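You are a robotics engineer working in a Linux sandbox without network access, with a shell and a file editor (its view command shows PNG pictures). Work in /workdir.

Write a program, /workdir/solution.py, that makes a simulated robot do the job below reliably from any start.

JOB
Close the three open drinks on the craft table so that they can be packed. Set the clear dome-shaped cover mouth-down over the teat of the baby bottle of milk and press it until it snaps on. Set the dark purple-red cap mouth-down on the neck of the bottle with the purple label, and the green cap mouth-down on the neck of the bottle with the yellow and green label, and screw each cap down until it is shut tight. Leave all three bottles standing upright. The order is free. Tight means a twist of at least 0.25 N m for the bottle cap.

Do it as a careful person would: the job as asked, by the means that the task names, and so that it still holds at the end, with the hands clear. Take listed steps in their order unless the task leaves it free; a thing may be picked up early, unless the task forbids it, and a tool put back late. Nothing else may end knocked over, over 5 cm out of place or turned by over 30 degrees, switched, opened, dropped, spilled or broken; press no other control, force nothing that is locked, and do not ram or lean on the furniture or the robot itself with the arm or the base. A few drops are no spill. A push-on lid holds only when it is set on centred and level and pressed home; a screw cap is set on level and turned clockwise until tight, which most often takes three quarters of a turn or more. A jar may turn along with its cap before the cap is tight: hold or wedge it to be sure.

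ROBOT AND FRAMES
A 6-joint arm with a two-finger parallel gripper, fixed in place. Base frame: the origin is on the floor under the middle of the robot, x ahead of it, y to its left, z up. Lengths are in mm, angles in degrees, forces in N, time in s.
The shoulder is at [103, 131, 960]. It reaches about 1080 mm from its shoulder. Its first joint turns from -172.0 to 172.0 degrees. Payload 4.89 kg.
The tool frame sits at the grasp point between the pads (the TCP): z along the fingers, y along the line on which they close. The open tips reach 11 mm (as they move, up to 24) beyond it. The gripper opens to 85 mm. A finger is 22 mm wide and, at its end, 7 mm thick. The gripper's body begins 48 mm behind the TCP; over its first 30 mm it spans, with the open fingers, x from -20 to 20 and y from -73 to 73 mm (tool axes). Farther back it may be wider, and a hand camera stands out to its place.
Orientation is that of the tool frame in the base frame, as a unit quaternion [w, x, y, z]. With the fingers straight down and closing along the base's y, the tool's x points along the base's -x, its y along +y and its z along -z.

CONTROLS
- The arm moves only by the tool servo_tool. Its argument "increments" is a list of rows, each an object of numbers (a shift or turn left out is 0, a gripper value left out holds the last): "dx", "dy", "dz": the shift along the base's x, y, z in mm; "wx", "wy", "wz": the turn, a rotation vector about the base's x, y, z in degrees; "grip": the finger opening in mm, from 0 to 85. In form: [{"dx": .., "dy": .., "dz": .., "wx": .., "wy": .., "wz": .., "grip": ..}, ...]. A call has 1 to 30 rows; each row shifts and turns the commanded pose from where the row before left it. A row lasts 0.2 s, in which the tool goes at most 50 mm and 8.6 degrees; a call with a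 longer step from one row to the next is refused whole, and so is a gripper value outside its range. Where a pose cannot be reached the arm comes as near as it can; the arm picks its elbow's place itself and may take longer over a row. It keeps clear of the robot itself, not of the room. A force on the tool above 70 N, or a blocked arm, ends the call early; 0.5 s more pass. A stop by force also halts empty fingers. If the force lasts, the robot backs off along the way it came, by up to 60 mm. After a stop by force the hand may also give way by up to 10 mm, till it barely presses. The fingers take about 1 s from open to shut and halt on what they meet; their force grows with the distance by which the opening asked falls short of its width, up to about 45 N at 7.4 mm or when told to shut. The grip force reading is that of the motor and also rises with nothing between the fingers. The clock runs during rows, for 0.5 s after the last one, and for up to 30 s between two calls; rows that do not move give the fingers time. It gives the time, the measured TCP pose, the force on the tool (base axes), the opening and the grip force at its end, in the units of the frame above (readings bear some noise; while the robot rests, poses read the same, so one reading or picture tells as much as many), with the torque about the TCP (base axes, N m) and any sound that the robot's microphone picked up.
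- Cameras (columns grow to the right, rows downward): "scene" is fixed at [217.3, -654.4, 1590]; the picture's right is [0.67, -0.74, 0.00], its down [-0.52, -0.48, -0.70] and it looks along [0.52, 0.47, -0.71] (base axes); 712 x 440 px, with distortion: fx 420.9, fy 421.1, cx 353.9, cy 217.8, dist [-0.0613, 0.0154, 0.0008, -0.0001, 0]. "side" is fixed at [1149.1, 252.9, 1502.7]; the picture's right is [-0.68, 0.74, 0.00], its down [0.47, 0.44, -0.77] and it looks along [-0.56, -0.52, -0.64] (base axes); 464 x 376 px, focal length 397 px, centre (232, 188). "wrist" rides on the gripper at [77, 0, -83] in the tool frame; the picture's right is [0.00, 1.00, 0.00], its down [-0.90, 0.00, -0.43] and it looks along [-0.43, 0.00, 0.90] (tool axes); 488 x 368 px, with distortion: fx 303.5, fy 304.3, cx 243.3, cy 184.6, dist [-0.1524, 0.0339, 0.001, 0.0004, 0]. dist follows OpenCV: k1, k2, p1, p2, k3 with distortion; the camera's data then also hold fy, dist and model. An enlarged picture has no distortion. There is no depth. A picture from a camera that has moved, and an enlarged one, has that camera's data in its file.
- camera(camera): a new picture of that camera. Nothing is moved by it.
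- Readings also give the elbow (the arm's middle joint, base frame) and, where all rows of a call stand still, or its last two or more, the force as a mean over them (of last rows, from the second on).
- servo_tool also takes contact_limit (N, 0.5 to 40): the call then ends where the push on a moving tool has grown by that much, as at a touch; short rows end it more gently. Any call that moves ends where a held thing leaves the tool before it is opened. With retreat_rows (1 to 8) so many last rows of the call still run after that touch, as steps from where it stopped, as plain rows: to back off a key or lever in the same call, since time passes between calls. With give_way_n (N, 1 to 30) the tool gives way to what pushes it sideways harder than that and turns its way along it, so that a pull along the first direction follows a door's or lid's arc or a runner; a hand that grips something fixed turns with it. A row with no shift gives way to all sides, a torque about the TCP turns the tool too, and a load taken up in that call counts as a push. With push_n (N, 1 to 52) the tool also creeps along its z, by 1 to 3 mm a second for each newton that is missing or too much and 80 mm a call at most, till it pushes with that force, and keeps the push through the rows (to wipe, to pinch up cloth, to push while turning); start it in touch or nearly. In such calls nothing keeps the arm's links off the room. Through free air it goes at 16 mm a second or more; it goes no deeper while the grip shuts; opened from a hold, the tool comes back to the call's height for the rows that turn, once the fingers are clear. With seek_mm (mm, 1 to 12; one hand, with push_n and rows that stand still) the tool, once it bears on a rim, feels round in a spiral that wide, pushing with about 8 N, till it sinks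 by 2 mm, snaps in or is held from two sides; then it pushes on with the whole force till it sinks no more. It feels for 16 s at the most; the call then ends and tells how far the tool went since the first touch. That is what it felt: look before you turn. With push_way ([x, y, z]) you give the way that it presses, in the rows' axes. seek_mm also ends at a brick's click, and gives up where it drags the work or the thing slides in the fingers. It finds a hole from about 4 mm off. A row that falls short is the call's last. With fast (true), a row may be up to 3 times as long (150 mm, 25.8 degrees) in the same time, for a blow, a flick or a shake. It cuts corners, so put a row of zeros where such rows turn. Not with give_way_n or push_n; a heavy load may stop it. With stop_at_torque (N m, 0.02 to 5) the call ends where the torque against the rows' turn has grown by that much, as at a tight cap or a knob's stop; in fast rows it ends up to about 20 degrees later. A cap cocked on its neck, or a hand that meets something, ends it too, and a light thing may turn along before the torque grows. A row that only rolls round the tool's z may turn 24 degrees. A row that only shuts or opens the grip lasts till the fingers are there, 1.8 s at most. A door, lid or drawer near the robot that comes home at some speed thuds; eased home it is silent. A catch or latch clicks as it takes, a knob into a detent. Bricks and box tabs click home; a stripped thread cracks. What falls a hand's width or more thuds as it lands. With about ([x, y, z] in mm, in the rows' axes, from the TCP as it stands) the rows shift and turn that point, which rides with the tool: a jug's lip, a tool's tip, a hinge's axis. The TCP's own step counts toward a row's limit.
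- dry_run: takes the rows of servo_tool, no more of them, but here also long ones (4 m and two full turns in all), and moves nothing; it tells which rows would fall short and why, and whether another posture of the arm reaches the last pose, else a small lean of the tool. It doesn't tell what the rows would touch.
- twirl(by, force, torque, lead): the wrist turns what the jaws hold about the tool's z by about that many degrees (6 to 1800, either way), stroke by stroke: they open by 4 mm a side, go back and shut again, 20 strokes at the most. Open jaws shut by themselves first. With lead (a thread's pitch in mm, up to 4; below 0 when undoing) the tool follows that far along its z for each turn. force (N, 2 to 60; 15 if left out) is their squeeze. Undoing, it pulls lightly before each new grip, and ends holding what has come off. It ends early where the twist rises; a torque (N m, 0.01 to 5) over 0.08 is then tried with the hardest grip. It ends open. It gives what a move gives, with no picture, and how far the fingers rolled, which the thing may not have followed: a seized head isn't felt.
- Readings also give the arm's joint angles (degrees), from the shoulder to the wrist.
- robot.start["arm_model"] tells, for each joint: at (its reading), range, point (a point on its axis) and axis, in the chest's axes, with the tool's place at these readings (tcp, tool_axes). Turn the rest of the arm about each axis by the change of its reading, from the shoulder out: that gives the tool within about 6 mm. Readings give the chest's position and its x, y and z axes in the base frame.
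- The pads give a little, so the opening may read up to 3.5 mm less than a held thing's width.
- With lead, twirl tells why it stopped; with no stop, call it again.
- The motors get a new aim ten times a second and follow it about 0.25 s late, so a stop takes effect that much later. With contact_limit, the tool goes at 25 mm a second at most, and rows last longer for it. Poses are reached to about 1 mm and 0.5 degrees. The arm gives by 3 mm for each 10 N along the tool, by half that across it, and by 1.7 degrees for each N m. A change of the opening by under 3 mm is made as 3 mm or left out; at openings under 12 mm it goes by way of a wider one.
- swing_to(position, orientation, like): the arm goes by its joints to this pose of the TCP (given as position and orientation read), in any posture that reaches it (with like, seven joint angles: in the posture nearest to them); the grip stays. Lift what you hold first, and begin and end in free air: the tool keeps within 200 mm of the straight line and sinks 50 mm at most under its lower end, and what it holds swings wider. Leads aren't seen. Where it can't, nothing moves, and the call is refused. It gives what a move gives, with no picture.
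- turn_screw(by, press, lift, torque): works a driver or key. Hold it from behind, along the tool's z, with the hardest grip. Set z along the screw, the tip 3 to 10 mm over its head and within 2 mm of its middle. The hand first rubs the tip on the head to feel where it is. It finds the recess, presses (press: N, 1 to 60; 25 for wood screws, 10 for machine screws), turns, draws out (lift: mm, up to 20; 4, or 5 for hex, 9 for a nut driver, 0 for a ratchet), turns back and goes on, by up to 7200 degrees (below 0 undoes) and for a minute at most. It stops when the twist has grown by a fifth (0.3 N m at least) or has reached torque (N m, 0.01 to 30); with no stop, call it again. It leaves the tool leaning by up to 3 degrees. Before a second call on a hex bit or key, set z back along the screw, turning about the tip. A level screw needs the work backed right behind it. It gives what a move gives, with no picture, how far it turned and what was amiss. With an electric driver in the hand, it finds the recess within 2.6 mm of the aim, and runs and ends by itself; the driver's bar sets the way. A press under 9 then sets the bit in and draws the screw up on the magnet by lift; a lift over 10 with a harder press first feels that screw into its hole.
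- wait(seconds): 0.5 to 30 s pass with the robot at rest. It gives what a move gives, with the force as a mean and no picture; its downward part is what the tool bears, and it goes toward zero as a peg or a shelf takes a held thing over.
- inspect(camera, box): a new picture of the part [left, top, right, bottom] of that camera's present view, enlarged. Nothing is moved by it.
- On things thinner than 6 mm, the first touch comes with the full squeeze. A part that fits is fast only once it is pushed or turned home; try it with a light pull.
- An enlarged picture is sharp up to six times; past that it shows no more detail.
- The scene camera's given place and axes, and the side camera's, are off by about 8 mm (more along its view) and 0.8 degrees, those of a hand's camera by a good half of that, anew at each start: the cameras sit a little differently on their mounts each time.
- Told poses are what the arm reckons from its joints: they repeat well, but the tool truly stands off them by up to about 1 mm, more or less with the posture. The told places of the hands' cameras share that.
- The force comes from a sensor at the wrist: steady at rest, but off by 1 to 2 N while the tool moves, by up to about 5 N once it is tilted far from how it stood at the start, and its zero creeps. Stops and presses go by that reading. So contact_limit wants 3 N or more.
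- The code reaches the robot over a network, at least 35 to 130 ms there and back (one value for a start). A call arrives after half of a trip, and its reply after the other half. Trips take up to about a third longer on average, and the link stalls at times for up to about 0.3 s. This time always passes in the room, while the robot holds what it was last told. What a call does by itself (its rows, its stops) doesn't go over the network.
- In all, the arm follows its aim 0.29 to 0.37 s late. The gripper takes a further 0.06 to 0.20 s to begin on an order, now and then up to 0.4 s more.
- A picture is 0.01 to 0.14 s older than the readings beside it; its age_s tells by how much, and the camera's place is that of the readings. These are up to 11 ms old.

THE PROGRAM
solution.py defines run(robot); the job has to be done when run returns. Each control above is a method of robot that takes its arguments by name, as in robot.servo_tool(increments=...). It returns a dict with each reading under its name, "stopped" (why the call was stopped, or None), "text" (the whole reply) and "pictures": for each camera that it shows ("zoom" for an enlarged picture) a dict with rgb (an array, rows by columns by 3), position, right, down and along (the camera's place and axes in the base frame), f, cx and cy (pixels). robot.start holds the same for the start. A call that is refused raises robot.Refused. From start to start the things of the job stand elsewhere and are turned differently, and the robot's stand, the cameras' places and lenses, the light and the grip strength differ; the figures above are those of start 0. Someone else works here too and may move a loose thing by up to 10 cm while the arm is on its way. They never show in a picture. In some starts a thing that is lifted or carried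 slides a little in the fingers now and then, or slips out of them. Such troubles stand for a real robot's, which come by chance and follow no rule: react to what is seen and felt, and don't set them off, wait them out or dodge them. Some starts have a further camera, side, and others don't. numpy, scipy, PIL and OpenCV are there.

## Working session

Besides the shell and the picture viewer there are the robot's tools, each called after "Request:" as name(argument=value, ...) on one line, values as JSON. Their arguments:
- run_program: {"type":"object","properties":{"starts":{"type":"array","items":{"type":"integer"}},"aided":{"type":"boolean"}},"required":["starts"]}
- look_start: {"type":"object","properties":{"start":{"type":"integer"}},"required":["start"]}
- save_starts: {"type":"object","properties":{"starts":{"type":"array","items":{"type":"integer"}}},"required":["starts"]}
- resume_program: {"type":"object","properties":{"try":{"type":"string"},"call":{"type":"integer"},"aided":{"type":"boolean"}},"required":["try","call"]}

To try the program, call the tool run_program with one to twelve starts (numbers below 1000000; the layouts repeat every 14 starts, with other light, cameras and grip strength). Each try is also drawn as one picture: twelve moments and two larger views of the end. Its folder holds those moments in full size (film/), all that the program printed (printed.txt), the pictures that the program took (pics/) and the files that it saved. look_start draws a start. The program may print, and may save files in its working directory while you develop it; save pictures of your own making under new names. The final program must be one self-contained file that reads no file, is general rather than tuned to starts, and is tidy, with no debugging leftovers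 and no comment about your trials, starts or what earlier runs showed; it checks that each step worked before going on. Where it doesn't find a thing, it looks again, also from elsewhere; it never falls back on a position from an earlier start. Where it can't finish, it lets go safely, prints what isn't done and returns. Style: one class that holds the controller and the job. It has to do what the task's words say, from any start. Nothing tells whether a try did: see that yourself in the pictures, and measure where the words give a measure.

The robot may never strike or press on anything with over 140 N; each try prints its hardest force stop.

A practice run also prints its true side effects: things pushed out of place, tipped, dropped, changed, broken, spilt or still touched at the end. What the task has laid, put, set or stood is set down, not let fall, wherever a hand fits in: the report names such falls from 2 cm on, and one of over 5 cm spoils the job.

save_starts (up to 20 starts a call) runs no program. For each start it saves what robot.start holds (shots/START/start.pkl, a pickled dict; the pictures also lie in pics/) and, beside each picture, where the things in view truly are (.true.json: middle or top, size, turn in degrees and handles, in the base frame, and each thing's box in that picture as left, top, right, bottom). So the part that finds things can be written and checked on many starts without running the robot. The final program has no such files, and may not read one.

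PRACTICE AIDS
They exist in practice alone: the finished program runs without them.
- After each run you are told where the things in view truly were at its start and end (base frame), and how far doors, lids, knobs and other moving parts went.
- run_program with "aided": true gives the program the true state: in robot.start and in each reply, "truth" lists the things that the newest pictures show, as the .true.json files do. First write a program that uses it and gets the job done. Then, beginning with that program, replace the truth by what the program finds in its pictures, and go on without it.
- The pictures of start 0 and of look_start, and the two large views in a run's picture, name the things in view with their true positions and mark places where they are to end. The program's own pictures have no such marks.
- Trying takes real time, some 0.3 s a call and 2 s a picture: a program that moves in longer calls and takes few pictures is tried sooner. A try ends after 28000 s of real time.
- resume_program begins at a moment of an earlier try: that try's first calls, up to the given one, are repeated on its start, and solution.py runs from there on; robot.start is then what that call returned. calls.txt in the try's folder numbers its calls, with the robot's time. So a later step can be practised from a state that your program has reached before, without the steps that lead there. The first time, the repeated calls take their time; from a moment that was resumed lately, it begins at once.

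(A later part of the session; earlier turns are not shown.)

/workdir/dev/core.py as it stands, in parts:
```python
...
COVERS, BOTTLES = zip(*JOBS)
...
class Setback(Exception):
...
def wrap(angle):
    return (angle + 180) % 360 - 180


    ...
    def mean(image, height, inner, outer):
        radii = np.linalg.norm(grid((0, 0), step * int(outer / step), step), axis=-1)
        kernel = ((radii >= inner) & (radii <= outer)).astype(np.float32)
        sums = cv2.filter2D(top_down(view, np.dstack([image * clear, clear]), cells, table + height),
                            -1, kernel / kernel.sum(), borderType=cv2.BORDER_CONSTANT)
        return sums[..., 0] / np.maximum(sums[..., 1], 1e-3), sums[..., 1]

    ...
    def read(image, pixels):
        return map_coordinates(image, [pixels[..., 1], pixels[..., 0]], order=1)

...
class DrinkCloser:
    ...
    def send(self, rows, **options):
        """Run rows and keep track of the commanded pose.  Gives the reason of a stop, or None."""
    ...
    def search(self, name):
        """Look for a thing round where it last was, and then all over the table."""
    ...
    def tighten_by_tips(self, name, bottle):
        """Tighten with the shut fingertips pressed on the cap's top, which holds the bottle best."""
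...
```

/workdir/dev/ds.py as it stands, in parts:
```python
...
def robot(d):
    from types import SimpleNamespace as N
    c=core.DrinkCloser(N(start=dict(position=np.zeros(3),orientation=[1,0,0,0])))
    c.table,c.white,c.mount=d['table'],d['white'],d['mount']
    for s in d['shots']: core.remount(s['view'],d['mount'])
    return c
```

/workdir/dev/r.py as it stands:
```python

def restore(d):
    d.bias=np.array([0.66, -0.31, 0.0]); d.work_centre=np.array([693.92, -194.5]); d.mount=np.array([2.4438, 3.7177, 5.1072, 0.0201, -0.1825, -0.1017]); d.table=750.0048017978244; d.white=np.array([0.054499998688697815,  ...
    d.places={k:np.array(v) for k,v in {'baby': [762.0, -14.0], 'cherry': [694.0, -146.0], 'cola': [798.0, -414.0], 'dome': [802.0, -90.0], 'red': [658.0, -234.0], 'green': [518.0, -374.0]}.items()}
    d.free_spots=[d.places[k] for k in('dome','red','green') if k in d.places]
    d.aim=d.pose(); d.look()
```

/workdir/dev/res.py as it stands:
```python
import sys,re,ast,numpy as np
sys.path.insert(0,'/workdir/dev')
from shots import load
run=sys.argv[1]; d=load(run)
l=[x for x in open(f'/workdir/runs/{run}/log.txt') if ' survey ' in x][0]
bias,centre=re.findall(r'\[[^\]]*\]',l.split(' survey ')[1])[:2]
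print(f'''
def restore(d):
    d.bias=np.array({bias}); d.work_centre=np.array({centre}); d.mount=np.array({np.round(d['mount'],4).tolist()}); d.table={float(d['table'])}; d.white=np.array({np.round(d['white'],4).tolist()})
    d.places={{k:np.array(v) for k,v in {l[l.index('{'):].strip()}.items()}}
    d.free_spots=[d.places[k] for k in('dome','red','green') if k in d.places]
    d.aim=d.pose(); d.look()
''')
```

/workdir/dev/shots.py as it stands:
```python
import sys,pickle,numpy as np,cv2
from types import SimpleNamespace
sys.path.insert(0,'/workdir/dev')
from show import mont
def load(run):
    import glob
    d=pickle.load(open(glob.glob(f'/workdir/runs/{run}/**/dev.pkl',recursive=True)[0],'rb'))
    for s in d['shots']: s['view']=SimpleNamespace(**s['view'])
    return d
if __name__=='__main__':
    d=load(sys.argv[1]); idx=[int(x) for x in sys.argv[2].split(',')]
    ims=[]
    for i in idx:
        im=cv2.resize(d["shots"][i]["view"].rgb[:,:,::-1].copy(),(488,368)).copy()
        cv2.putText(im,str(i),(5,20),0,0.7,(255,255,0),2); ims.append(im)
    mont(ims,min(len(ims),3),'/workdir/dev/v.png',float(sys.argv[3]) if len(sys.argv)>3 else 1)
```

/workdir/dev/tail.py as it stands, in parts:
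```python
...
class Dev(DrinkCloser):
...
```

Request:
run_program(starts=[100,101,102,103,104,105,106,107,108,109,110,111])

```text
start 100: the program ran to its end; ended at 516 s after 319 calls; force stops 0; side effects: none; picture: runs/030_start100/film.png
truly, at the start (base frame, mm): teat ring middle [836.0, -236.0, 898.0], turned -66.0 degrees; cherry soda bottle middle [605.0, -423.0, 856.0], turned 134.0 degrees; cola bottle middle [375.0, -420.0, 856.0], turned -139.0 degrees
truly, at the end (base frame, mm): teat ring middle [836.0, -236.0, 898.0], turned -66.0 degrees; cherry soda bottle middle [603.0, -423.0, 856.0], turned 117.0 degrees; cola bottle middle [375.0, -419.0, 856.0], turned 178.0 degrees; bottle cap middle [375.0, -419.0, 956.0], turned -21.0 degrees; bottle cap middle [603.0, -423.0, 957.0], turned 31.0 degrees
The purple-red cap is tight: 0.35 N m.
The green cap is tight: 0.35 N m.
RESULT ['dome', 'green', 'red'] 515.4

start 101: the program ran to its end; ended at 537 s after 349 calls; force stops 0; side effects: none; picture: runs/030_start101/film.png
truly, at the start (base frame, mm): teat ring middle [709.0, -233.0, 898.0], turned -161.0 degrees; cherry soda bottle middle [668.0, -150.0, 856.0], turned -48.0 degrees; cola bottle middle [719.0, -432.0, 856.0], turned -45.0 degrees
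truly, at the end (base frame, mm): teat ring middle [710.0, -233.0, 898.0], turned -161.0 degrees; cherry soda bottle middle [667.0, -151.0, 856.0], turned -75.0 degrees; cola bottle middle [719.0, -430.0, 856.0], turned -55.0 degrees; bottle cap middle [719.0, -430.0, 956.0], turned 48.0 degrees; teat cover middle [710.0, -233.0, 916.0], turned 14.0 degrees; bottle cap middle [667.0, -151.0, 957.0], turned 40.0 degrees; baby bottle middle [710.0, -233.0, 817.0], turned -161.0 degrees; flip-spout lid middle [830.0, -757.0, 971.0], turned -23.0 degrees; flip spout middle [826.0, -789.0, 1002.0], turned to 108.0 degrees (shut 0.0, open 108.0); frosted water bottle middle [828.0, -769.0, 861.0], turned -23.0 degrees
truly, parts that move: flip spout turns from 0 (shut) to 108 (open) degrees: 108 at the start, 108 to 108 on the way, 108 at the end; speckled pencil box lid turns from 0 (shut) to 115 (open) degrees: -0 at the start, -0 to -0 on the way, -0 at the end
The purple-red cap is tight: 0.35 N m.
The green cap is tight: 0.34 N m.
RESULT ['dome', 'green', 'red'] 536.5

start 102: the program ran to its end; ended at 574 s after 378 calls; force stops 0; side effects: none; picture: runs/030_start102/film.png
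truly, at the start (base frame, mm): teat ring middle [812.0, -8.0, 898.0], turned 161.0 degrees; cherry soda bottle middle [658.0, -278.0, 856.0], turned 10.0 degrees; cola bottle middle [636.0, -494.0, 856.0], turned -96.0 degrees; bottle cap middle [552.0, -268.0, 758.0], turned -45.0 degrees; teat cover middle [693.0, -127.0, 769.0], turned -45.0 degrees; bottle cap middle [410.0, -410.0, 758.0], turned -45.0 degrees; baby bottle middle [812.0, -8.0, 817.0], turned 161.0 degrees
truly, at the end (base frame, mm): teat ring middle [812.0, -7.0, 898.0], turned 160.0 degrees; cherry soda bottle middle [657.0, -277.0, 856.0], turned -10.0 degrees; cola bottle middle [634.0, -493.0, 856.0], turned -114.0 degrees; bottle cap middle [634.0, -493.0, 956.0], turned 44.0 degrees; bottle cap middle [657.0, -277.0, 957.0], turned 42.0 degrees; frosted water bottle middle [793.0, -804.0, 861.0], turned -23.0 degrees
truly, parts that move: sunglasses right arm turns from 0 (shut) to 76 (open) degrees: -0 at the start, -0 to -0 on the way, -0 at the end
The purple-red cap is tight: 0.34 N m.
Setback: the green cap slipped out of the fingers.
The green cap is tight: 0.34 N m.
RESULT ['dome', 'green', 'red'] 574.1

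start 103: the program ran to its end; ended at 586 s after 406 calls; force stops 0; side effects: none; picture: runs/030_start103/film.png
truly, at the start (base frame, mm): teat ring middle [759.0, -14.0, 898.0], turned -174.0 degrees; cherry soda bottle middle [697.0, -144.0, 856.0], turned -4.0 degrees; cola bottle middle [806.0, -418.0, 856.0], turned -62.0 degrees; bottle cap middle [516.0, -375.0, 758.0], turned -45.0 degrees
truly, at the end (base frame, mm): teat ring middle [761.0, -14.0, 898.0], turned -175.0 degrees; cherry soda bottle middle [697.0, -145.0, 856.0], turned -63.0 degrees; cola bottle middle [807.0, -418.0, 856.0], turned -131.0 degrees; bottle cap middle [807.0, -418.0, 956.0], turned -82.0 degrees; bottle cap middle [697.0, -145.0, 957.0], turned 39.0 degrees; flip-spout lid middle [901.0, -757.0, 971.0], turned -23.0 degrees; teat cover middle [761.0, -14.0, 916.0], turned -35.0 degrees; frosted water bottle middle [899.0, -768.0, 861.0], turned -23.0 degrees
The purple-red cap is tight: 0.31 N m.
The green cap is tight: 0.30 N m.
RESULT ['dome', 'green', 'red'] 586.4

start 104: the program ran to its end; ended at 520 s after 349 calls; force stops 0; side effects: none; picture: runs/030_start104/film.png
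truly, at the start (base frame, mm): teat ring middle [943.0, -59.0, 898.0], turned 127.0 degrees; cherry soda bottle middle [688.0, -214.0, 856.0], turned -178.0 degrees; cola bottle middle [615.0, -459.0, 856.0], turned 152.0 degrees
truly, at the end (base frame, mm): teat ring middle [943.0, -59.0, 898.0], turned 127.0 degrees; cherry soda bottle middle [688.0, -215.0, 856.0], turned 81.0 degrees; cola bottle middle [613.0, -461.0, 856.0], turned 98.0 degrees; bottle cap middle [613.0, -461.0, 956.0], turned -5.0 degrees; bottle cap middle [688.0, -215.0, 957.0], turned -16.0 degrees
truly, parts that move: sunglasses right arm turns from 0 (shut) to 76 (open) degrees: -0 at the start, -0 to -0 on the way, -0 at the end
The purple-red cap is tight: 0.37 N m.
The green cap is tight: 0.33 N m.
RESULT ['dome', 'green', 'red'] 520.1

start 105: the program ran to its end; ended at 542 s after 357 calls; force stops 0; side effects: none; picture: runs/030_start105/film.png
truly, at the start (base frame, mm): teat ring middle [926.0, -142.0, 898.0], turned 18.0 degrees; cherry soda bottle middle [687.0, -288.0, 856.0], turned -136.0 degrees; cola bottle middle [449.0, -506.0, 856.0], turned 46.0 degrees; bottle cap middle [481.0, -410.0, 758.0], turned -45.0 degrees; bottle cap middle [622.0, -268.0, 758.0], turned -45.0 degrees
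truly, at the end (base frame, mm): teat ring middle [926.0, -142.0, 898.0], turned 18.0 degrees; cherry soda bottle middle [685.0, -287.0, 856.0], turned 159.0 degrees; cola bottle middle [446.0, -503.0, 856.0], turned 28.0 degrees; bottle cap middle [446.0, -503.0, 956.0], turned 24.0 degrees; bottle cap middle [685.0, -287.0, 957.0], turned -5.0 degrees
truly, parts that move: sunglasses right arm turns from 0 (shut) to 76 (open) degrees: -0 at the start, -0 to -0 on the way, -0 at the end
The purple-red cap is tight: 0.33 N m.
The green cap is tight: 0.33 N m.
RESULT ['dome', 'green', 'red'] 542.0

start 106: the program ran to its end; ended at 528 s after 340 calls; force stops 0; side effects: none; picture: runs/030_start106/film.png
truly, at the start (base frame, mm): teat ring middle [828.0, -287.0, 898.0], turned -52.0 degrees; cherry soda bottle middle [777.0, -409.0, 856.0], turned 81.0 degrees; cola bottle middle [609.0, -433.0, 856.0], turned 47.0 degrees
truly, at the end (base frame, mm): teat ring middle [828.0, -287.0, 898.0], turned -52.0 degrees; cherry soda bottle middle [777.0, -411.0, 856.0], turned 23.0 degrees; cola bottle middle [609.0, -433.0, 856.0], turned 1.0 degrees; bottle cap middle [609.0, -433.0, 956.0], turned 5.0 degrees; bottle cap middle [777.0, -411.0, 957.0], turned -6.0 degrees; teat cover middle [828.0, -287.0, 916.0], turned -52.0 degrees; baby bottle middle [828.0, -287.0, 817.0], turned -52.0 degrees
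truly, parts that move: flip spout turns from 0 (shut) to 108 (open) degrees: 108 at the start, 108 to 108 on the way, 108 at the end
The purple-red cap is tight: 0.36 N m.
The green cap is tight: 0.34 N m.
RESULT ['dome', 'green', 'red'] 528.4

start 107: the program ran to its end; ended at 547 s after 344 calls; force stops 0; side effects: none; picture: runs/030_start107/film.png
truly, at the start (base frame, mm): teat ring middle [709.0, -350.0, 898.0], turned -149.0 degrees; cherry soda bottle middle [653.0, -250.0, 856.0], turned 174.0 degrees; cola bottle middle [502.0, -498.0, 856.0], turned -135.0 degrees
truly, at the end (base frame, mm): teat ring middle [709.0, -351.0, 898.0], turned -149.0 degrees; cherry soda bottle middle [651.0, -249.0, 856.0], turned 115.0 degrees; cola bottle middle [504.0, -497.0, 856.0], turned -152.0 degrees; bottle cap middle [504.0, -497.0, 956.0], turned 23.0 degrees; teat cover middle [709.0, -351.0, 916.0], turned -73.0 degrees; bottle cap middle [651.0, -249.0, 957.0], turned -33.0 degrees; baby bottle middle [709.0, -351.0, 817.0], turned -149.0 degrees
The purple-red cap is tight: 0.34 N m.
The green cap is tight: 0.36 N m.
RESULT ['dome', 'green', 'red'] 546.8

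start 108: the program ran to its end; ended at 637 s after 396 calls; force stops 0; side effects: none; picture: runs/030_start108/film.png
truly, at the start (base frame, mm): teat ring middle [868.0, -289.0, 898.0], turned -124.0 degrees; cherry soda bottle middle [685.0, -496.0, 856.0], turned -143.0 degrees; cola bottle middle [570.0, -621.0, 856.0], turned -24.0 degrees; teat cover middle [764.0, -127.0, 769.0], turned -45.0 degrees; bottle cap middle [622.0, -269.0, 758.0], turned -45.0 degrees
truly, at the end (base frame, mm): teat ring middle [868.0, -289.0, 898.0], turned -124.0 degrees; cherry soda bottle middle [684.0, -494.0, 856.0], turned -174.0 degrees; cola bottle middle [569.0, -622.0, 856.0], turned -65.0 degrees; bottle cap middle [569.0, -622.0, 956.0], turned 0.0 degrees; bottle cap middle [684.0, -494.0, 957.0], turned 19.0 degrees; flip-spout lid middle [865.0, -793.0, 971.0], turned -23.0 degrees; flip spout middle [862.0, -824.0, 1002.0], turned to 108.0 degrees (shut 0.0, open 108.0); speckled pencil box lid middle [721.0, -864.0, 773.0], turned to -0.0 degrees (shut 0.0, open 115.0); frosted water bottle middle [863.0, -804.0, 861.0], turned -23.0 degrees; speckled pencil box middle [723.0, -864.0, 761.0], turned -83.0 degrees; yarn bundle middle [794.0, -839.0, 766.0], turned -65.0 degrees
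truly, parts that move: flip spout turns from 0 (shut) to 108 (open) degrees: 108 at the start, 108 to 108 on the way, 108 at the end; speckled pencil box lid turns from 0 (shut) to 115 (open) degrees: -0 at the start, -0 to -0 on the way, -0 at the end
Setback: the clear cover slipped out of the fingers.
The purple-red cap is tight: 0.34 N m.
The green cap is tight: 0.35 N m.
RESULT ['dome', 'green', 'red'] 636.8

start 109: the program ran to its end; ended at 512 s after 346 calls; force stops 0; side effects: none; picture: runs/030_start109/film.png
truly, at the start (base frame, mm): teat ring middle [733.0, -202.0, 898.0], turned -113.0 degrees; cherry soda bottle middle [511.0, -273.0, 856.0], turned -18.0 degrees; cola bottle middle [527.0, -498.0, 856.0], turned 0.0 degrees; bottle cap middle [481.0, -410.0, 758.0], turned -45.0 degrees; bottle cap middle [622.0, -268.0, 758.0], turned -45.0 degrees
truly, at the end (base frame, mm): teat ring middle [733.0, -202.0, 898.0], turned -113.0 degrees; cherry soda bottle middle [511.0, -272.0, 856.0], turned -81.0 degrees; cola bottle middle [528.0, -499.0, 856.0], turned -19.0 degrees; bottle cap middle [528.0, -499.0, 956.0], turned -19.0 degrees; bottle cap middle [511.0, -272.0, 957.0], turned -21.0 degrees; teat cover middle [733.0, -202.0, 916.0], turned -6.0 degrees; baby bottle middle [733.0, -202.0, 817.0], turned -113.0 degrees
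The purple-red cap is tight: 0.41 N m.
The green cap is tight: 0.38 N m.
RESULT ['dome', 'green', 'red'] 511.8

start 110: the program ran to its end; ended at 526 s after 346 calls; force stops 0; side effects: none; picture: runs/030_start110/film.png
truly, at the start (base frame, mm): teat ring middle [719.0, -377.0, 898.0], turned -21.0 degrees; cherry soda bottle middle [651.0, -245.0, 856.0], turned 101.0 degrees; cola bottle middle [355.0, -681.0, 856.0], turned -116.0 degrees; bottle cap middle [446.0, -445.0, 758.0], turned -45.0 degrees; bottle cap middle [587.0, -304.0, 758.0], turned -45.0 degrees; baby bottle middle [719.0, -377.0, 817.0], turned -21.0 degrees
truly, at the end (base frame, mm): teat ring middle [719.0, -377.0, 898.0], turned -21.0 degrees; cherry soda bottle middle [650.0, -244.0, 856.0], turned 41.0 degrees; cola bottle middle [355.0, -681.0, 856.0], turned -141.0 degrees; bottle cap middle [355.0, -681.0, 956.0], turned 4.0 degrees
truly, parts that move: speckled pencil box lid turns from 0 (shut) to 115 (open) degrees: -0 at the start, -0 to -0 on the way, -0 at the end
The purple-red cap is tight: 0.35 N m.
The green cap is tight: 0.34 N m.
RESULT ['dome', 'green', 'red'] 526.1

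start 111: the program ran to its end; ended at 961 s after 494 calls; force stops 0; side effects: none; picture: runs/030_start111/film.png
truly, at the start (base frame, mm): teat ring middle [718.0, -134.0, 898.0], turned 143.0 degrees; cherry soda bottle middle [691.0, -374.0, 856.0], turned -72.0 degrees; cola bottle middle [455.0, -628.0, 856.0], turned -73.0 degrees
truly, at the end (base frame, mm): teat ring middle [719.0, -135.0, 898.0], turned 143.0 degrees; cherry soda bottle middle [687.0, -372.0, 856.0], turned -125.0 degrees; cola bottle middle [456.0, -627.0, 856.0], turned -93.0 degrees; bottle cap middle [456.0, -627.0, 956.0], turned -46.0 degrees; bottle cap middle [687.0, -372.0, 957.0], turned -9.0 degrees; speckled pencil box lid middle [721.0, -794.0, 773.0], turned to -0.0 degrees (shut 0.0, open 115.0); speckled pencil box middle [723.0, -793.0, 761.0], turned -83.0 degrees; flip-spout lid middle [865.0, -722.0, 971.0], turned -23.0 degrees; flip spout middle [862.0, -753.0, 1002.0], turned to 108.0 degrees (shut 0.0, open 108.0)
truly, parts that move: flip spout turns from 0 (shut) to 108 (open) degrees: 108 at the start, 108 to 108 on the way, 108 at the end; speckled pencil box lid turns from 0 (shut) to 115 (open) degrees: -0 at the start, -0 to -0 on the way, -0 at the end
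The purple-red cap is tight: 0.35 N m.
Setback: the green cap slipped out of the fingers.
Setback: the green cap slipped out of the fingers.
The green cap is tight: 0.38 N m.
RESULT ['dome', 'green', 'red'] 960.9
```

```bash
cd /workdir && python dev/res.py 030_start103 > dev/r.py; cat > dev/e8.py <<'EOF'

def rel(d):
    d.robot.camera(camera='wrist'); T=d.robot.truth
    b=[t for t in T if t['name']=='cola bottle']; c=[t for t in T if t['name']=='bottle cap' and t['centre'][1]<-350]
    if not(b and c): 
        d.robot.camera(camera='scene'); T=d.robot.truth
        b=[t for t in T if t['name']=='cola bottle'] or b; c=[t for t in T if t['name']=='bottle cap' and t['centre'][1]<-350] or c
    return wrap(c[0]['yaw']-b[0]['yaw']) if b and c else None
def exp(d):
    restore(d)
    d.places.update(cola=np.array([807.,-418])); d.seated={'dome','red','green'}
    for k in COVERS: d.places.pop(k)
    def wring(zero,force=None):
        print('start',rel(d))
        for ang,n in ((-4,14),(4,16)):
            o=[]
            for _ in range(n):
                d.send([{'wz':-ang/2}]*2); o.append((round(float(d.state['torque'][2]-zero[5]),2),rel(d)))
            print(ang,*[f'{a}@{b:.0f}' for a,b in o],file=open('curve.txt','a'))
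        return 0
    d.wring=wring
    d.tighten_by_tips('green','cola')
Dev.run=exp
EOF
cat dev/core.py dev/tail.py dev/r.py dev/e8.py > solution.py; tail -1 runs/030_start103/calls.txt
```

```text
406 586.4 s inspect
```

Request:
resume_program(try="030_start103", call=406, aided=true)

```text
start 103: the program ran to its end; ended at 654 s after 90 calls; force stops 0; side effects: none; picture: runs/031_start103/film.png
truly, at the start (base frame, mm): teat ring middle [759.0, -14.0, 898.0], turned -174.0 degrees; cherry soda bottle middle [697.0, -144.0, 856.0], turned -4.0 degrees; cola bottle middle [806.0, -418.0, 856.0], turned -62.0 degrees; bottle cap middle [516.0, -375.0, 758.0], turned -45.0 degrees
truly, at the end (base frame, mm): teat ring middle [761.0, -14.0, 898.0], turned -175.0 degrees; cherry soda bottle middle [697.0, -145.0, 856.0], turned -63.0 degrees; cola bottle middle [806.0, -415.0, 856.0], turned -133.0 degrees; bottle cap middle [806.0, -415.0, 956.0], turned -84.0 degrees; bottle cap middle [697.0, -145.0, 957.0], turned 39.0 degrees; frosted water bottle middle [899.0, -768.0, 861.0], turned -23.0 degrees; teat cover middle [761.0, -14.0, 916.0], turned -35.0 degrees
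start 49.0
RESULT [] 653.9
```

```bash
cd /workdir && cat runs/031_start103/curve.txt; grep " turn " runs/030_start103/log.txt | tail -32 | awk '{print $5,$6,$(NF-2)}' | tr '\n' ';'
```

```text
-4 -0.23@49 -0.26@49 -0.26@49 -0.28@49 -0.27@49 -0.28@49 -0.26@49 -0.29@49 -0.26@49 -0.24@49 -0.24@49 -0.29@49 -0.21@49 -0.28@49
4 0.12@48 0.11@49 0.14@49 0.17@48 0.17@48 0.2@48 0.18@49 0.23@49 0.27@48 0.29@48 0.26@48 0.23@48 0.28@48 0.28@48 0.27@49 0.21@48
0 50 -0.01;0 50 -0.02;0 None -0.02;0 None -0.02;0 None 0.0;0 None -0.01;5 None 0.22;5 None 0.26;5 None 0.26;5 None 0.26;40 18 the;0 13.68 -0.04;0 22.8 -0.08;0 22.8 -0.1;5 22.8 0.21;5 22.8 0.2;5 22.8 0.16;5 22.8 0.18;0 20 -0.02;0 36 -0.02;0 50 -0.03;0 50 -0.03;0 None -0.04;0 None -0.02;0 None -0.01;0 None -0.02;5 None 0.3;5 None 0.25;5 None 0.29;5 None 0.31;5 None 0.3;5 None 0.3;
```

```bash
cd /workdir/runs && python - <<'EOF'
import glob,re,numpy as np
rows=[]
for f in sorted(glob.glob('01[89]*/log.txt')+glob.glob('025*/log.txt')+glob.glob('030*/log.txt')):
    L=open(f).read().splitlines(); g=None;i=0
    while i<len(L):
        l=L[i]
        if ' take ' in l and 'dome' not in l: g=float(l.split(' take ')[1].split()[2]); nm=l.split(' take ')[1].split()[0]
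        if '] top ' in l:
            tw=[];z=[];lat=[]; top=eval(l.split(' top ')[1]); i+=1
            while i<len(L) and ' turn ' in L[i]:
                m=re.search(r'turn (\S+) \S+ (\[.*?\]) (\[.*?\]) (\S+)',L[i])
                (tw if m[1]!='0' else z).append(float(m[4]))
                if m[1]!='0': lat.append(np.hypot(*eval(m[3])[:2]))
                i+=1
            rows.append((g,f.split('/')[0],nm,np.round(np.mean(z),2),tw,round(np.mean(lat),1)))
            continue
        i+=1
for r in sorted(rows): print(r[0],r[1][4:].replace('start',''),r[2][0],r[3],*r[4],'|',r[5])
EOF
```

```text
22.4 15 g 0.01 0.23 0.26 0.28 0.31 0.31 0.32 0.35 | 0.8
22.5 15 r -0.0 0.27 0.29 0.32 0.31 0.31 | 1.5
23.5 103 r -0.02 0.25 0.31 0.32 0.31 0.32 | 1.0
24.2 103 g -0.02 0.3 0.25 0.29 0.31 0.3 0.3 | 2.4
24.2 103 g -0.01 0.22 0.26 0.26 0.26 | 1.1
24.5 107 g 0.02 0.31 0.32 0.33 0.34 0.35 0.37 | 1.5
24.9 107 r 0.0 0.25 0.34 0.34 | 0.9
26.7 18 r 0.01 0.3 0.33 0.36 0.38 | 1.0
26.7 109 g 0.01 0.27 0.29 0.37 0.4 | 1.1
27.1 18 g -0.01 0.26 0.27 0.36 0.34 0.36 | 1.2
27.2 109 r 0.0 0.29 0.39 0.43 | 0.4
27.5 9 r -0.01 0.3 0.34 0.32 0.34 0.34 0.34 | 0.9
28.2 9 g 0.01 0.32 0.29 0.36 0.36 | 0.8
28.3 17 r 0.0 0.29 0.35 0.35 | 0.9
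28.5 7 r 0.0 0.29 0.32 0.32 0.34 0.32 0.35 0.34 | 1.2
28.5 17 g -0.0 0.26 0.28 0.32 0.34 0.38 | 1.1
28.6 7 g 0.01 0.28 0.31 0.32 0.32 0.34 0.34 0.35 | 1.5
28.8 17 g 0.01 0.28 0.34 0.36 0.38 | 1.5
29.0 17 r -0.0 0.3 0.35 0.39 | 1.0
30.4 16 r -0.01 0.31 0.37 0.4 | 0.7
30.4 101 r -0.01 0.29 0.34 0.35 0.35 | 0.6
30.5 19 g 0.01 0.26 0.28 0.37 0.34 0.36 | 1.5
30.7 101 g 0.01 0.32 0.28 0.34 0.36 0.34 0.34 | 1.6
30.7 102 r 0.0 0.3 0.34 0.32 0.34 | 1.0
30.8 16 g -0.01 0.28 0.31 0.35 0.36 | 2.0
30.8 104 g -0.02 0.25 0.3 0.33 0.33 0.33 | 1.0
30.8 104 r 0.0 0.34 0.36 0.39 | 0.8
31.1 19 r 0.02 0.35 0.34 0.37 0.39 | 1.2
31.1 102 g -0.0 0.26 0.3 0.34 0.34 0.22 | 1.2
32.6 12 g 0.02 0.29 0.27 0.29 0.28 | 1.9
32.6 12 g 0.01 0.25 0.26 0.27 0.29 0.31 0.29 0.32 | 2.0
32.9 12 r -0.0 0.3 0.32 0.31 0.3 | 1.4
32.9 12 r 0.01 0.32 0.32 0.31 0.33 0.33 0.34 | 1.1
33.7 21 g -0.01 0.3 0.34 0.33 0.34 | 1.2
33.7 108 r 0.01 0.3 0.32 0.34 0.34 0.32 0.3 | 1.1
34.0 21 r 0.01 0.33 0.33 0.34 0.32 0.34 | 1.8
34.1 6 g 0.0 0.29 0.35 0.33 0.33 | 1.0
34.1 108 g 0.03 0.35 0.36 | 1.6
34.8 6 r 0.02 0.3 0.34 0.34 0.33 | 1.3
35.5 20 g 0.01 0.29 0.31 0.28 0.31 | 1.5
35.6 20 g 0.02 0.26 0.28 0.33 0.3 0.29 | 1.8
36.0 20 r 0.01 0.3 0.33 0.33 0.33 | 0.7
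36.2 20 r 0.01 0.31 0.31 0.34 0.34 0.33 | 1.2
36.3 110 r -0.01 0.28 0.33 0.33 0.36 0.35 | 1.2
36.5 3 r 0.03 0.35 0.36 | 0.6
36.9 110 g 0.0 0.34 0.31 0.37 0.32 0.33 | 1.2
37.0 106 r -0.02 0.32 0.38 0.34 | 0.9
37.2 106 g -0.01 0.3 0.33 0.35 0.33 0.33 | 1.6
37.9 100 r 0.01 0.35 0.35 | 1.2
38.8 105 r 0.0 0.33 0.31 0.33 0.32 | 1.4
38.9 105 g -0.0 0.25 0.29 0.3 0.28 0.32 0.3 0.31 | 1.4
40.8 22 r 0.0 0.34 0.36 | 1.4
42.1 8 r 0.01 0.26 0.3 0.3 0.32 0.34 0.32 0.34 | 1.3
42.8 8 r 0.02 0.32 0.24 0.34 0.35 0.33 0.32 | 1.1
42.8 14 r -0.02 0.26 0.36 0.34 | 1.1
42.9 2 r -0.01 0.34 0.34 0.36 0.38 | 1.1
43.3 5 r 0.0 0.32 0.32 0.32 0.34 0.34 0.36 0.34 | 1.6
```

```bash
cd /workdir && wc -l dev/core.py && sed -n 1,420p dev/core.py
```

```text
1245 dev/core.py
"""Close a baby bottle and two soda bottles with one arm and its wrist camera.

Lengths are in mm, angles in degrees, forces in N and twists in N m.  A tool orientation is
a `yaw`, the heading of the wrist camera's view, and a `lean` of the fingers toward that heading.
"""
import itertools
from types import SimpleNamespace

import cv2
import numpy as np
from scipy.ndimage import map_coordinates
from scipy.optimize import least_squares
from scipy.spatial.transform import Rotation

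UP = np.array([0.0, 0.0, 1.0])

# The arm.
SHOULDER = np.array([60.0, 0.0, 960.0])
UPPER_ARM, FOREARM, SIDE_OFFSET, WRIST_LINK, HAND_LINK = 425.0, 392.0, 134.0, 100.0, 242.0
MAX_STRETCH = 808.0
MAX_ROLL = 168.0
SEARCH_RADIUS = 1020.0

# The things.  Profiles are (radius, height) pairs, from a thing's foot upward.
JOBS = (("dome", "baby"), ("red", "cherry"), ("green", "cola"))
COVERS, BOTTLES = zip(*JOBS)
TITLES = {"dome": "clear cover", "red": "purple-red cap", "green": "green cap",
          "baby": "baby bottle", "cherry": "bottle with the purple label",
          "cola": "bottle with the yellow and green label"}
CAP = ((15.65, 0.5), (15.6, 15.8), (15.1, 16.8))
DOME = ((23.3, 0.3), (22.1, 16.1), (16.8, 32.1), (9.0, 37.5), (2.0, 39.0))
RING = ((28.9, 118.6), (29.2, 136.7), (23.5, 147.0))
# Edges to look for: profile, sign of the contrast, and the arc's middle and half width,
# counted from the side on which the thing's foot shows.
NECK_EDGES = ((((16.6, 193.5), (16.6, 195.0)), 1, 0, 70),
              (((12.6, 194.5),), -1, 0, 60),
              (((12.9, 212.0),), -1, 180, 80))
CAP_SHAPE = dict(edges=((CAP, 1, 0, 180),), spot=((9,), 13, 25), bulk=((16, 17),),
                 rests=((0, 8.4), (90, 15.6)), mark=8, width=31.2, opening=48, pad_gap=3.5, blur=(1.1, 0, 1.6))
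SODA_SHAPE = dict(edges=NECK_EDGES, spot=((25, 60, 95), 27, 42),
                  bulk=((32, 160), (25, 185), (17, 217)), mark=195, rim=212.0, seat=202.0, shut=198.0)
THINGS = {
    "red": SimpleNamespace(**CAP_SHAPE),
    "green": SimpleNamespace(**CAP_SHAPE),
    "dome": SimpleNamespace(edges=((DOME, 1, 0, 180),), spot=((14,), 18, 33), bulk=((24, 39),),
                            rests=((0, 19.5), (99, 18), (120, 20), (142, 20), (180, 19.5)),
                            mark=15, width=46.5, opening=62, pad_gap=5.0, blur=(3.0, 0, 2.6)),
    "cherry": SimpleNamespace(**SODA_SHAPE),
    "cola": SimpleNamespace(**SODA_SHAPE),
    "baby": SimpleNamespace(edges=((RING, 1, 0, 150),), spot=((140,), 24, 38),
                            bulk=((30, 147), (24, 186)), mark=140, rim=154.0, seat=148.0, shut=146.5),
}
TRAVEL_HEIGHT = 265.0
LEANS = (0, 8, 16, 24, 32, 40)
TIGHT, TWIST_AIM = 0.29, 0.34
HOLD_DOWN = 61.0


class Setback(Exception):
    """A step did not work out; the job may be tried again."""


# ---------------------------------------------------------------- geometry

def orient(yaw, lean=0.0):
    return Rotation.from_euler("ZY", [yaw, 180 - lean], degrees=True)


def yaw_and_lean(rotation):
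    _, side, fingers = rotation.as_matrix().T
    yaw = np.arctan2(-side[0], side[1])
    ahead = np.array([np.cos(yaw), np.sin(yaw), 0.0])
    return np.degrees(yaw), np.degrees(np.arctan2(fingers @ ahead, -fingers[2]))


def heading(yaw):
    return np.array([np.cos(np.radians(yaw)), np.sin(np.radians(yaw)), 0.0])


def bearing(point):
    """Heading of the arm's plane when the wrist stands over the point."""
    x, y = np.asarray(point)[:2] - SHOULDER[:2]
    return np.degrees(np.arctan2(y, x) - np.arcsin(SIDE_OFFSET / max(np.hypot(x, y), SIDE_OFFSET)))


def wrap(angle):
    return (angle + 180) % 360 - 180


def arm_line(position, rotation):
    """Corners of the arm from the gripper's body to the elbow, or None if out of reach."""
    back, _, fingers = rotation.as_matrix().T
    wrist = position - HAND_LINK * fingers
    ahead, side = heading(bearing(wrist)), heading(bearing(wrist) + 90)
    inward = np.cross(side, fingers)
    inward /= np.linalg.norm(inward)
    roll = np.degrees(np.arctan2(np.cross(inward, back) @ fingers, inward @ back))
    knuckle = wrist + WRIST_LINK * inward
    end = knuckle - SIDE_OFFSET * side
    stretch = np.linalg.norm(end - SHOULDER)
    if not 300 < stretch < MAX_STRETCH or abs(roll) > MAX_ROLL:
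        return None
    rise = np.arcsin((end[2] - SHOULDER[2]) / stretch) + np.arccos(
        (UPPER_ARM ** 2 + stretch ** 2 - FOREARM ** 2) / (2 * UPPER_ARM * stretch))
    elbow = SHOULDER + UPPER_ARM * (np.cos(rise) * ahead + np.sin(rise) * UP)
    return [position - 125 * fingers, wrist, knuckle + 15 * inward, end - 15 * side, elbow]


def tip_reach(opening):
    return float(np.interp(opening, [0, 31, 46, 60, 85], [24.0, 23.7, 21.8, 18.8, 11.0]))


def block(xs, ys, zs):
    """A lattice of points that fills a box."""
    sides = [np.linspace(a, b, int(abs(b - a) / 9) + 2) for a, b in (xs, ys, zs)]
    return np.array(list(itertools.product(*sides)))


def finger_blocks(opening):
    tip, half = tip_reach(opening), opening / 2
    return [points * [1, side, 1] for side in (1, -1) for points in (
        block((-11, 11), (half, half + 10), (tip - 38, tip)),
        block((-15, 15), (half, min(half + 35, 73)), (tip - 52, tip - 36)),
        block((-19, 19), (10, min(half + 44, 73)), (-88, tip - 56)))]


def hand_points(opening):
    """Points all over the fingers, the camera and the box opposite it, in the tool frame."""
    return np.vstack(finger_blocks(opening) + [
        block((62, 100), (-16, 16), (-115, -76)), block((35, 62), (-8, 8), (-124, -98)),
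        block((-56, -30), (-18, 18), (-118, -73)), block((-52, -40), (-8, 8), (-175, -150))])


def grid(centre, half, step):
    line = np.arange(-half, half + step / 2, step)
    return np.stack(np.meshgrid(centre[0] + line, centre[1] + line), -1)


def at_height(xy, z):
    xy = np.asarray(xy, float)[..., :2]
    return np.concatenate([xy, np.full(xy.shape[:-1] + (1,), float(z))], -1)


# ---------------------------------------------------------------- pictures

def make_view(picture, mount):
    axes = np.column_stack([picture["right"], picture["down"], picture["along"]])
    view = SimpleNamespace(
        rgb=picture["rgb"], clear=np.ones(picture["rgb"].shape[:2], bool),
        told=(np.array(picture["position"], float), Rotation.from_matrix(axes).as_matrix()),
        lens=np.array([[picture["f"], 0, picture["cx"] - 0.5],
                       [0, picture.get("fy", picture["f"]), picture["cy"] - 0.5], [0, 0, 1]]),
        dist=np.array(picture.get("dist", np.zeros(5)), float))
    remount(view, mount)
    return view


def remount(view, mount):
    """Correct the camera's told pose by a shift and a turn in its own axes."""
    eye, axes = view.told
    view.eye = eye + axes @ mount[:3]
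    view.axes = axes @ Rotation.from_rotvec(mount[3:6], degrees=True).as_matrix()


def project(view, points):
    local = (np.asarray(points, float) - view.eye) @ view.axes
    depth = np.maximum(local[..., 2], 1e-3)
    x, y = local[..., 0] / depth, local[..., 1] / depth
    r2 = np.minimum(x * x + y * y, 4)
    k1, k2, p1, p2, k3 = view.dist
    gain = 1 + r2 * (k1 + r2 * (k2 + r2 * k3))
    pixels = np.stack([x * gain + 2 * p1 * x * y + p2 * (r2 + 2 * x * x),
                       y * gain + p1 * (r2 + 2 * y * y) + 2 * p2 * x * y], -1)
    pixels = pixels * view.lens.diagonal()[:2] + view.lens[:2, 2]
    pixels[r2 >= 4] = -1e4
    return pixels


def hide(view, clear, points):
    """Mark as hidden what lies behind the convex body that the points span."""
    pixels = project(view, points)
    pixels = pixels[abs(pixels).max(1) < 5000]
    if len(pixels) > 2:
        cv2.fillConvexPoly(clear, cv2.convexHull(pixels.round().astype(np.int32)), 0)


def lathe(profile, count=120):
    angles = np.linspace(0, 2 * np.pi, count, endpoint=False)
    circle = np.column_stack([np.cos(angles), np.sin(angles), np.zeros(count)])
    return np.vstack([radius * circle + height * UP for radius, height in profile])


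def top_down(view, image, cells, z):
    pixels = project(view, at_height(cells, z)).astype(np.float32)
    return cv2.remap(image.astype(np.float32), pixels[..., 0], pixels[..., 1], cv2.INTER_LINEAR)


def colours(view, white=(0, 0), blur=0.8):
    """Redness and blueness against green, and lightness, as log ratios to the cloth's."""
    rgb = cv2.GaussianBlur(view.rgb.astype(np.float32), (0, 0), blur)
    logs = np.log(rgb + 8)
    light, washed_out = logs.mean(2), 1 + 0.9 * ramp(rgb.max(2), 215, 245)
    return ((logs[..., 0] - logs[..., 1] - white[0]) * washed_out,
            (logs[..., 2] - logs[..., 1] - white[1]) * washed_out, light - np.median(light[view.clear]))


def ramp(values, low, high):
    return np.clip((values - low) / (high - low), 0, 1)


def likeness(name, red, blue, light):
    """How much each pixel looks like the thing, or like its label, from 0 to 1."""
    if name == "green":
        return ramp(-red, 0.25, 0.42) * ramp(-light, 0.25, 0.5)
    if name == "red":
        return (ramp(red, 0.2, 0.35) * ramp(-light, 0.3, 0.5) * ramp(blue, 0, 0.1)
                * ramp(red - blue, 0.08, 0.18))
    if name == "dome":
        return ramp(blue - 0.6 * abs(red), 0.01, 0.055) * ramp(light, -0.4, -0.2)
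    if name == "baby":
        return ramp(red, 0.09, 0.16) * ramp(red, 0.5, 0.35) * ramp(blue, -0.04, 0.03) * ramp(light, -0.2, 0)
    if name == "cola":
        return ramp(-blue, 0.13, 0.23) * ramp(abs(red - 0.04), 0.14, 0.08) * ramp(-light, 0.02, 0.12)
    return ramp(blue, 0.08, 0.17) * ramp(-light, 0.55, 0.8) * ramp(red - blue, 0.3, 0.15)


def contrast(name, red, blue, light):
    """A measure that steps up by 1 or more at the thing's edge."""
    weights = {"green": (-3.3, 0, -1.7), "red": (3.3, 0, -1.7), "dome": (-12, 25, 0),
               "baby": (12, 6, 4)}.get(name, (0, 0, 10))
    return weights[0] * red + weights[1] * blue + weights[2] * light


def votes(view, clear, name, cells, step, table, white):
    """For each cell of the table: how much the thing and its label seem to be there, and how well it shows."""
    def mean(image, height, inner, outer):
        radii = np.linalg.norm(grid((0, 0), step * int(outer / step), step), axis=-1)
        kernel = ((radii >= inner) & (radii <= outer)).astype(np.float32)
        sums = cv2.filter2D(top_down(view, np.dstack([image * clear, clear]), cells, table + height),
                            -1, kernel / kernel.sum(), borderType=cv2.BORDER_CONSTANT)
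        return sums[..., 0] / np.maximum(sums[..., 1], 1e-3), sums[..., 1]

    red, blue, light = colours(view, white)
    like, label = likeness(name, red, blue, light), 1.0
    if name in ("cherry", "cola"):
        label = ramp(mean(like, 85, 0, 30)[0], 0.02, 0.25)
        like = np.maximum(like, ramp(-light, 0.25, 0.45) * ramp(red, 0.75, 0.6))
    heights, core, halo = THINGS[name].spot
    score, shown = 0.0, 1.0
    for height in heights:
        inside, seen = mean(like, height, 0, core)
        around = mean(like, height, halo, halo + 12)[0]
        score = score + (inside - around * (1.0 if name in BOTTLES else 1.6)) / len(heights)
        shown = shown * ramp(seen, 0.6, 0.95)
    return score, label, shown


def fit_outline(view, name, foot, white, span=12, frame=np.eye(3), free=np.eye(3)[:2]):
    """Shift the thing along the free axes till its outline lies on the picture's edges.

    Gives the place of its foot and the share of the outline that an edge bears out.
    """
    def read(image, pixels):
        return map_coordinates(image, [pixels[..., 1], pixels[..., 0]], order=1)

    def outline(shift):
        clouds = [project(view, foot + shift @ free + points) for points, _ in arcs]
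        return np.vstack([cloud[(cloud @ arc[1].T).argmax(0)] for cloud, arc in zip(clouds, arcs)])

    def strength(pixels, gap):
        outer, inner = pixels + gap * normals[:, None], pixels - gap * normals[:, None]
        shown = read(clear, inner) * read(clear, outer) > 0.99
        return signs[:, None] * (read(image, inner) - read(image, outer)) * shown

    edges = THINGS[name].edges
    top = foot + frame[:, 2] * edges[0][0][-1][1]
    scale = view.lens[0, 0] / max((top - view.eye) @ view.axes[:, 2], 30)
    image = contrast(name, *colours(view, white, max(0.7, 0.3 * scale)))
    clear = view.clear.astype(np.float32)
    footward = np.subtract(*project(view, [foot, top]))
    arcs, signs = [], []
    for profile, sign, middle, half in edges:
        angles = np.arctan2(footward[1], footward[0]) + np.radians(middle + np.arange(2 - half, half, 4))
        arcs.append((lathe(profile) @ frame.T, np.column_stack([np.cos(angles), np.sin(angles)])))
        signs += [sign] * len(angles)
    normals, signs = np.vstack([arc[1] for arc in arcs]), np.array(signs)
    tangents, gap = normals[:, ::-1] * [1, -1], max(1.2, 0.6 * scale)

    shift, units = np.zeros(len(free)), np.eye(len(free))
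    slopes = np.stack([outline(3 * unit) - outline(-3 * unit) for unit in units[:2]], -1) / 6
    trials = grid((0, 0), span, 0.7).reshape(-1, 2)
    moved = outline(shift)[:, None] + np.einsum("nij,tj->nti", slopes, trials)
    shift[:2] = trials[np.tanh(strength(moved, 1.5 * gap)).mean(0).argmax()]
    for reach in (2.0, 1.0):
        points = outline(shift)
        offsets = np.linspace(-1, 1, 41) * max(reach * scale, 2)
        lines = points[:, None] + offsets[:, None] * normals[:, None]
        steps = np.mean([strength(lines + along * scale * tangents[:, None], gap)
                         for along in (-0.6, 0, 0.6)], 0)
        best, peak = steps.argmax(1), steps.max(1)
        shown = (read(clear, lines[:, [0, -1]]) > 0.99).all(1)
        good = shown & (peak > 0.35) & (best > 0) & (best < len(offsets) - 1)
        if good.sum() < 12:
            return foot, 0.0
        weights = np.clip(steps - 0.7 * peak[:, None], 0, None)
        weights *= abs(offsets - offsets[best][:, None]) < 1.5 * gap
        seen = (points * normals).sum(1) + weights @ offsets / np.maximum(weights.sum(1), 1e-9)
        fit = least_squares(lambda x: ((outline(x) * normals).sum(1) - seen)[good] / scale, shift,
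                            loss="cauchy", f_scale=0.25)
        shift = fit.x
    agreeing = (abs(fit.fun) < max(0.45, 0.8 / scale)).sum()
    return foot + shift @ free, agreeing / max(shown.sum(), 0.4 * len(normals))


def silhouette_scores(view, slopes, body, middle):
    """For each cell at which a convex body's middle may lie, how well the edges bear out its outline."""
    rays = body - view.eye
    spots = view.eye[:2] + rays[:, :2] * (middle[2] - view.eye[2]) / rays[:, 2:]
    shape = np.zeros((81, 81), np.uint8)
    cv2.fillConvexPoly(shape, cv2.convexHull(((spots - middle[:2] + 40) * 16).astype(np.int32)), 1, shift=4)
    kernels = np.gradient(cv2.GaussianBlur(shape.astype(np.float32), (0, 0), 0.6))
    return sum(cv2.filter2D(slope, -1, kernel) for slope, kernel in zip(slopes, kernels)) / np.hypot(*kernels).sum()


def mouth_evidence(view, name, foot, frame, white):
    """Above 0 if the face of the cap that shows bears out a mouth at the frame's foot, else below 0."""
    half = CAP[-1][1] / 2 * frame[:, 2]
    sight = view.eye - foot - half
    facing = frame[:, 2] @ sight / np.linalg.norm(sight)
    foot, quality = fit_outline(view, name, foot, white, 3, frame)
    if abs(facing) < 0.25 or quality < 0.3:
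        return 0.0
    face, light = foot + (1 + np.sign(facing)) * half, colours(view)[2]
    rim, inside = (np.median(map_coordinates(light, project(view, face + lathe(rings) @ frame.T).T[::-1]))
                   for rings in (((14.0, 0),), ((11.5, 0), (10.0, 0))))
    return -facing * np.clip(rim - inside - 0.2, -0.2, 0.4)


def posture(views, name, place, table, white):
    """How a cover lies on the table: its middle, its axis from mouth to top, and how well it shows."""
    profile = THINGS[name].edges[0][0]
    body = lathe(profile, 36) - profile[-1][1] / 2 * UP
    cells, best = grid(place, 70, 1), (-1,)
    images = [contrast(name, *colours(view, white, 1.5)) for view in views]
    for tilt, height in THINGS[name].rests:
        middle, slopes = at_height(place, table + height), []
        for view, image in zip(views, images):
            slope = np.array(np.gradient(top_down(view, image, cells, middle[2])))
            slopes.append(slope / (np.hypot(*slope) + 0.15) * (top_down(view, view.clear, cells, middle[2]) > 0.99))
        for azimuth in range(0, 360 if tilt % 180 else 1, 10):
            frame = Rotation.from_euler("ZY", [azimuth, tilt], degrees=True).as_matrix()
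            scores = np.mean([silhouette_scores(view, slope, middle + body @ frame.T, middle)
                              for view, slope in zip(views, slopes)], 0)
            if scores.max() > best[0]:
                cell = np.unravel_index(scores.argmax(), scores.shape)
                best = scores[cell], at_height(cells[cell], middle[2]), frame
    score, middle, frame = best
    axis = frame[:, 2]
    foot = middle - profile[-1][1] / 2 * axis
    if name != "dome" and sum(mouth_evidence(view, name, foot, frame, white) for view in views) < 0:
        axis = -axis
    return middle, axis, score


def cloth_pattern(view):
    """The picture's colours, and a layer that marks where it may show the cloth."""
    red, blue, light = colours(view)
    usable = cv2.erode((view.clear & (light > -0.45)).astype(np.float32), np.ones((5, 5)), borderValue=0)
    return np.dstack([red, blue, usable])


def table_height(views, centre):
    """The height of the plane on which the pictures agree best."""
    cells, patterns = grid(centre, 300, 4), [cloth_pattern(view) for view in views]

    def agreement(z):
        tops = [top_down(view, pattern, cells, z) for view, pattern in zip(views, patterns)]
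        details = [(top - cv2.GaussianBlur(top, (0, 0), 6))[..., :2]
                   * (cv2.blur(top[..., 2], (9, 9)) > 0.99)[..., None] for top in tops]
        return sum((a * b).sum() / np.sqrt((a * a * (b != 0)).sum() * (b * b * (a != 0)).sum() + 1)
                   for a, b in zip(details, details[1:]))

    return float(max(range(640, 860, 5), key=agreement))


def match_patch(first, second, row, column, half, reach):
    """The shift, in cells, at which a patch of one top view shows in the other; None if unsure."""
    wide = half + reach
    scores = cv2.matchTemplate(second[row - wide:row + wide + 1, column - wide:column + wide + 1],
                               first[row - half:row + half + 1, column - half:column + half + 1],
                               cv2.TM_CCOEFF_NORMED)
    y, x = np.unravel_index(scores.argmax(), scores.shape)
    if scores[y, x] < 0.8 or min(y, x) == 0 or max(y, x) == 2 * reach:
        return None
    near = scores[y - 1:y + 2, x - 1:x + 2].astype(float)
    slope = np.array([near[1, 2] - near[1, 0], near[2, 1] - near[0, 1]]) / 2
    skew = (near[0, 2] + near[2, 0] - near[0, 0] - near[2, 2]) / 4
    bend = np.array([[3 * near[1, 1] - near[1].sum(), skew], [skew, 3 * near[1, 1] - near[:, 1].sum()]])
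    flat, sharp = np.linalg.eigvalsh(bend)
    if flat <= 0.2 * sharp:
        return None
    return np.array([x, y]) - reach + np.linalg.solve(bend, slope)


def calibrate(views, centre, table):
    """The camera's mounting error and the table's height that bring the cloth's pattern to agree."""
    def misfit(values):
        for view in views:
            remount(view, values)
        gaps = []
        for pair in matches:
            spots = []
            for view, rays in pair:
                ways = rays @ view.axes.T
                spots.append(view.eye[:2] + ways[:, :2] * (values[6] - view.eye[2]) / ways[:, 2:])
            gaps.append((spots[0] - spots[1]).ravel())
        return np.concatenate(gaps + [values[:3] / 10, values[3:6]])

    step, half = 1.5, 20
    cells, patterns = grid(centre, 330, step), [cloth_pattern(view) for view in views]
```

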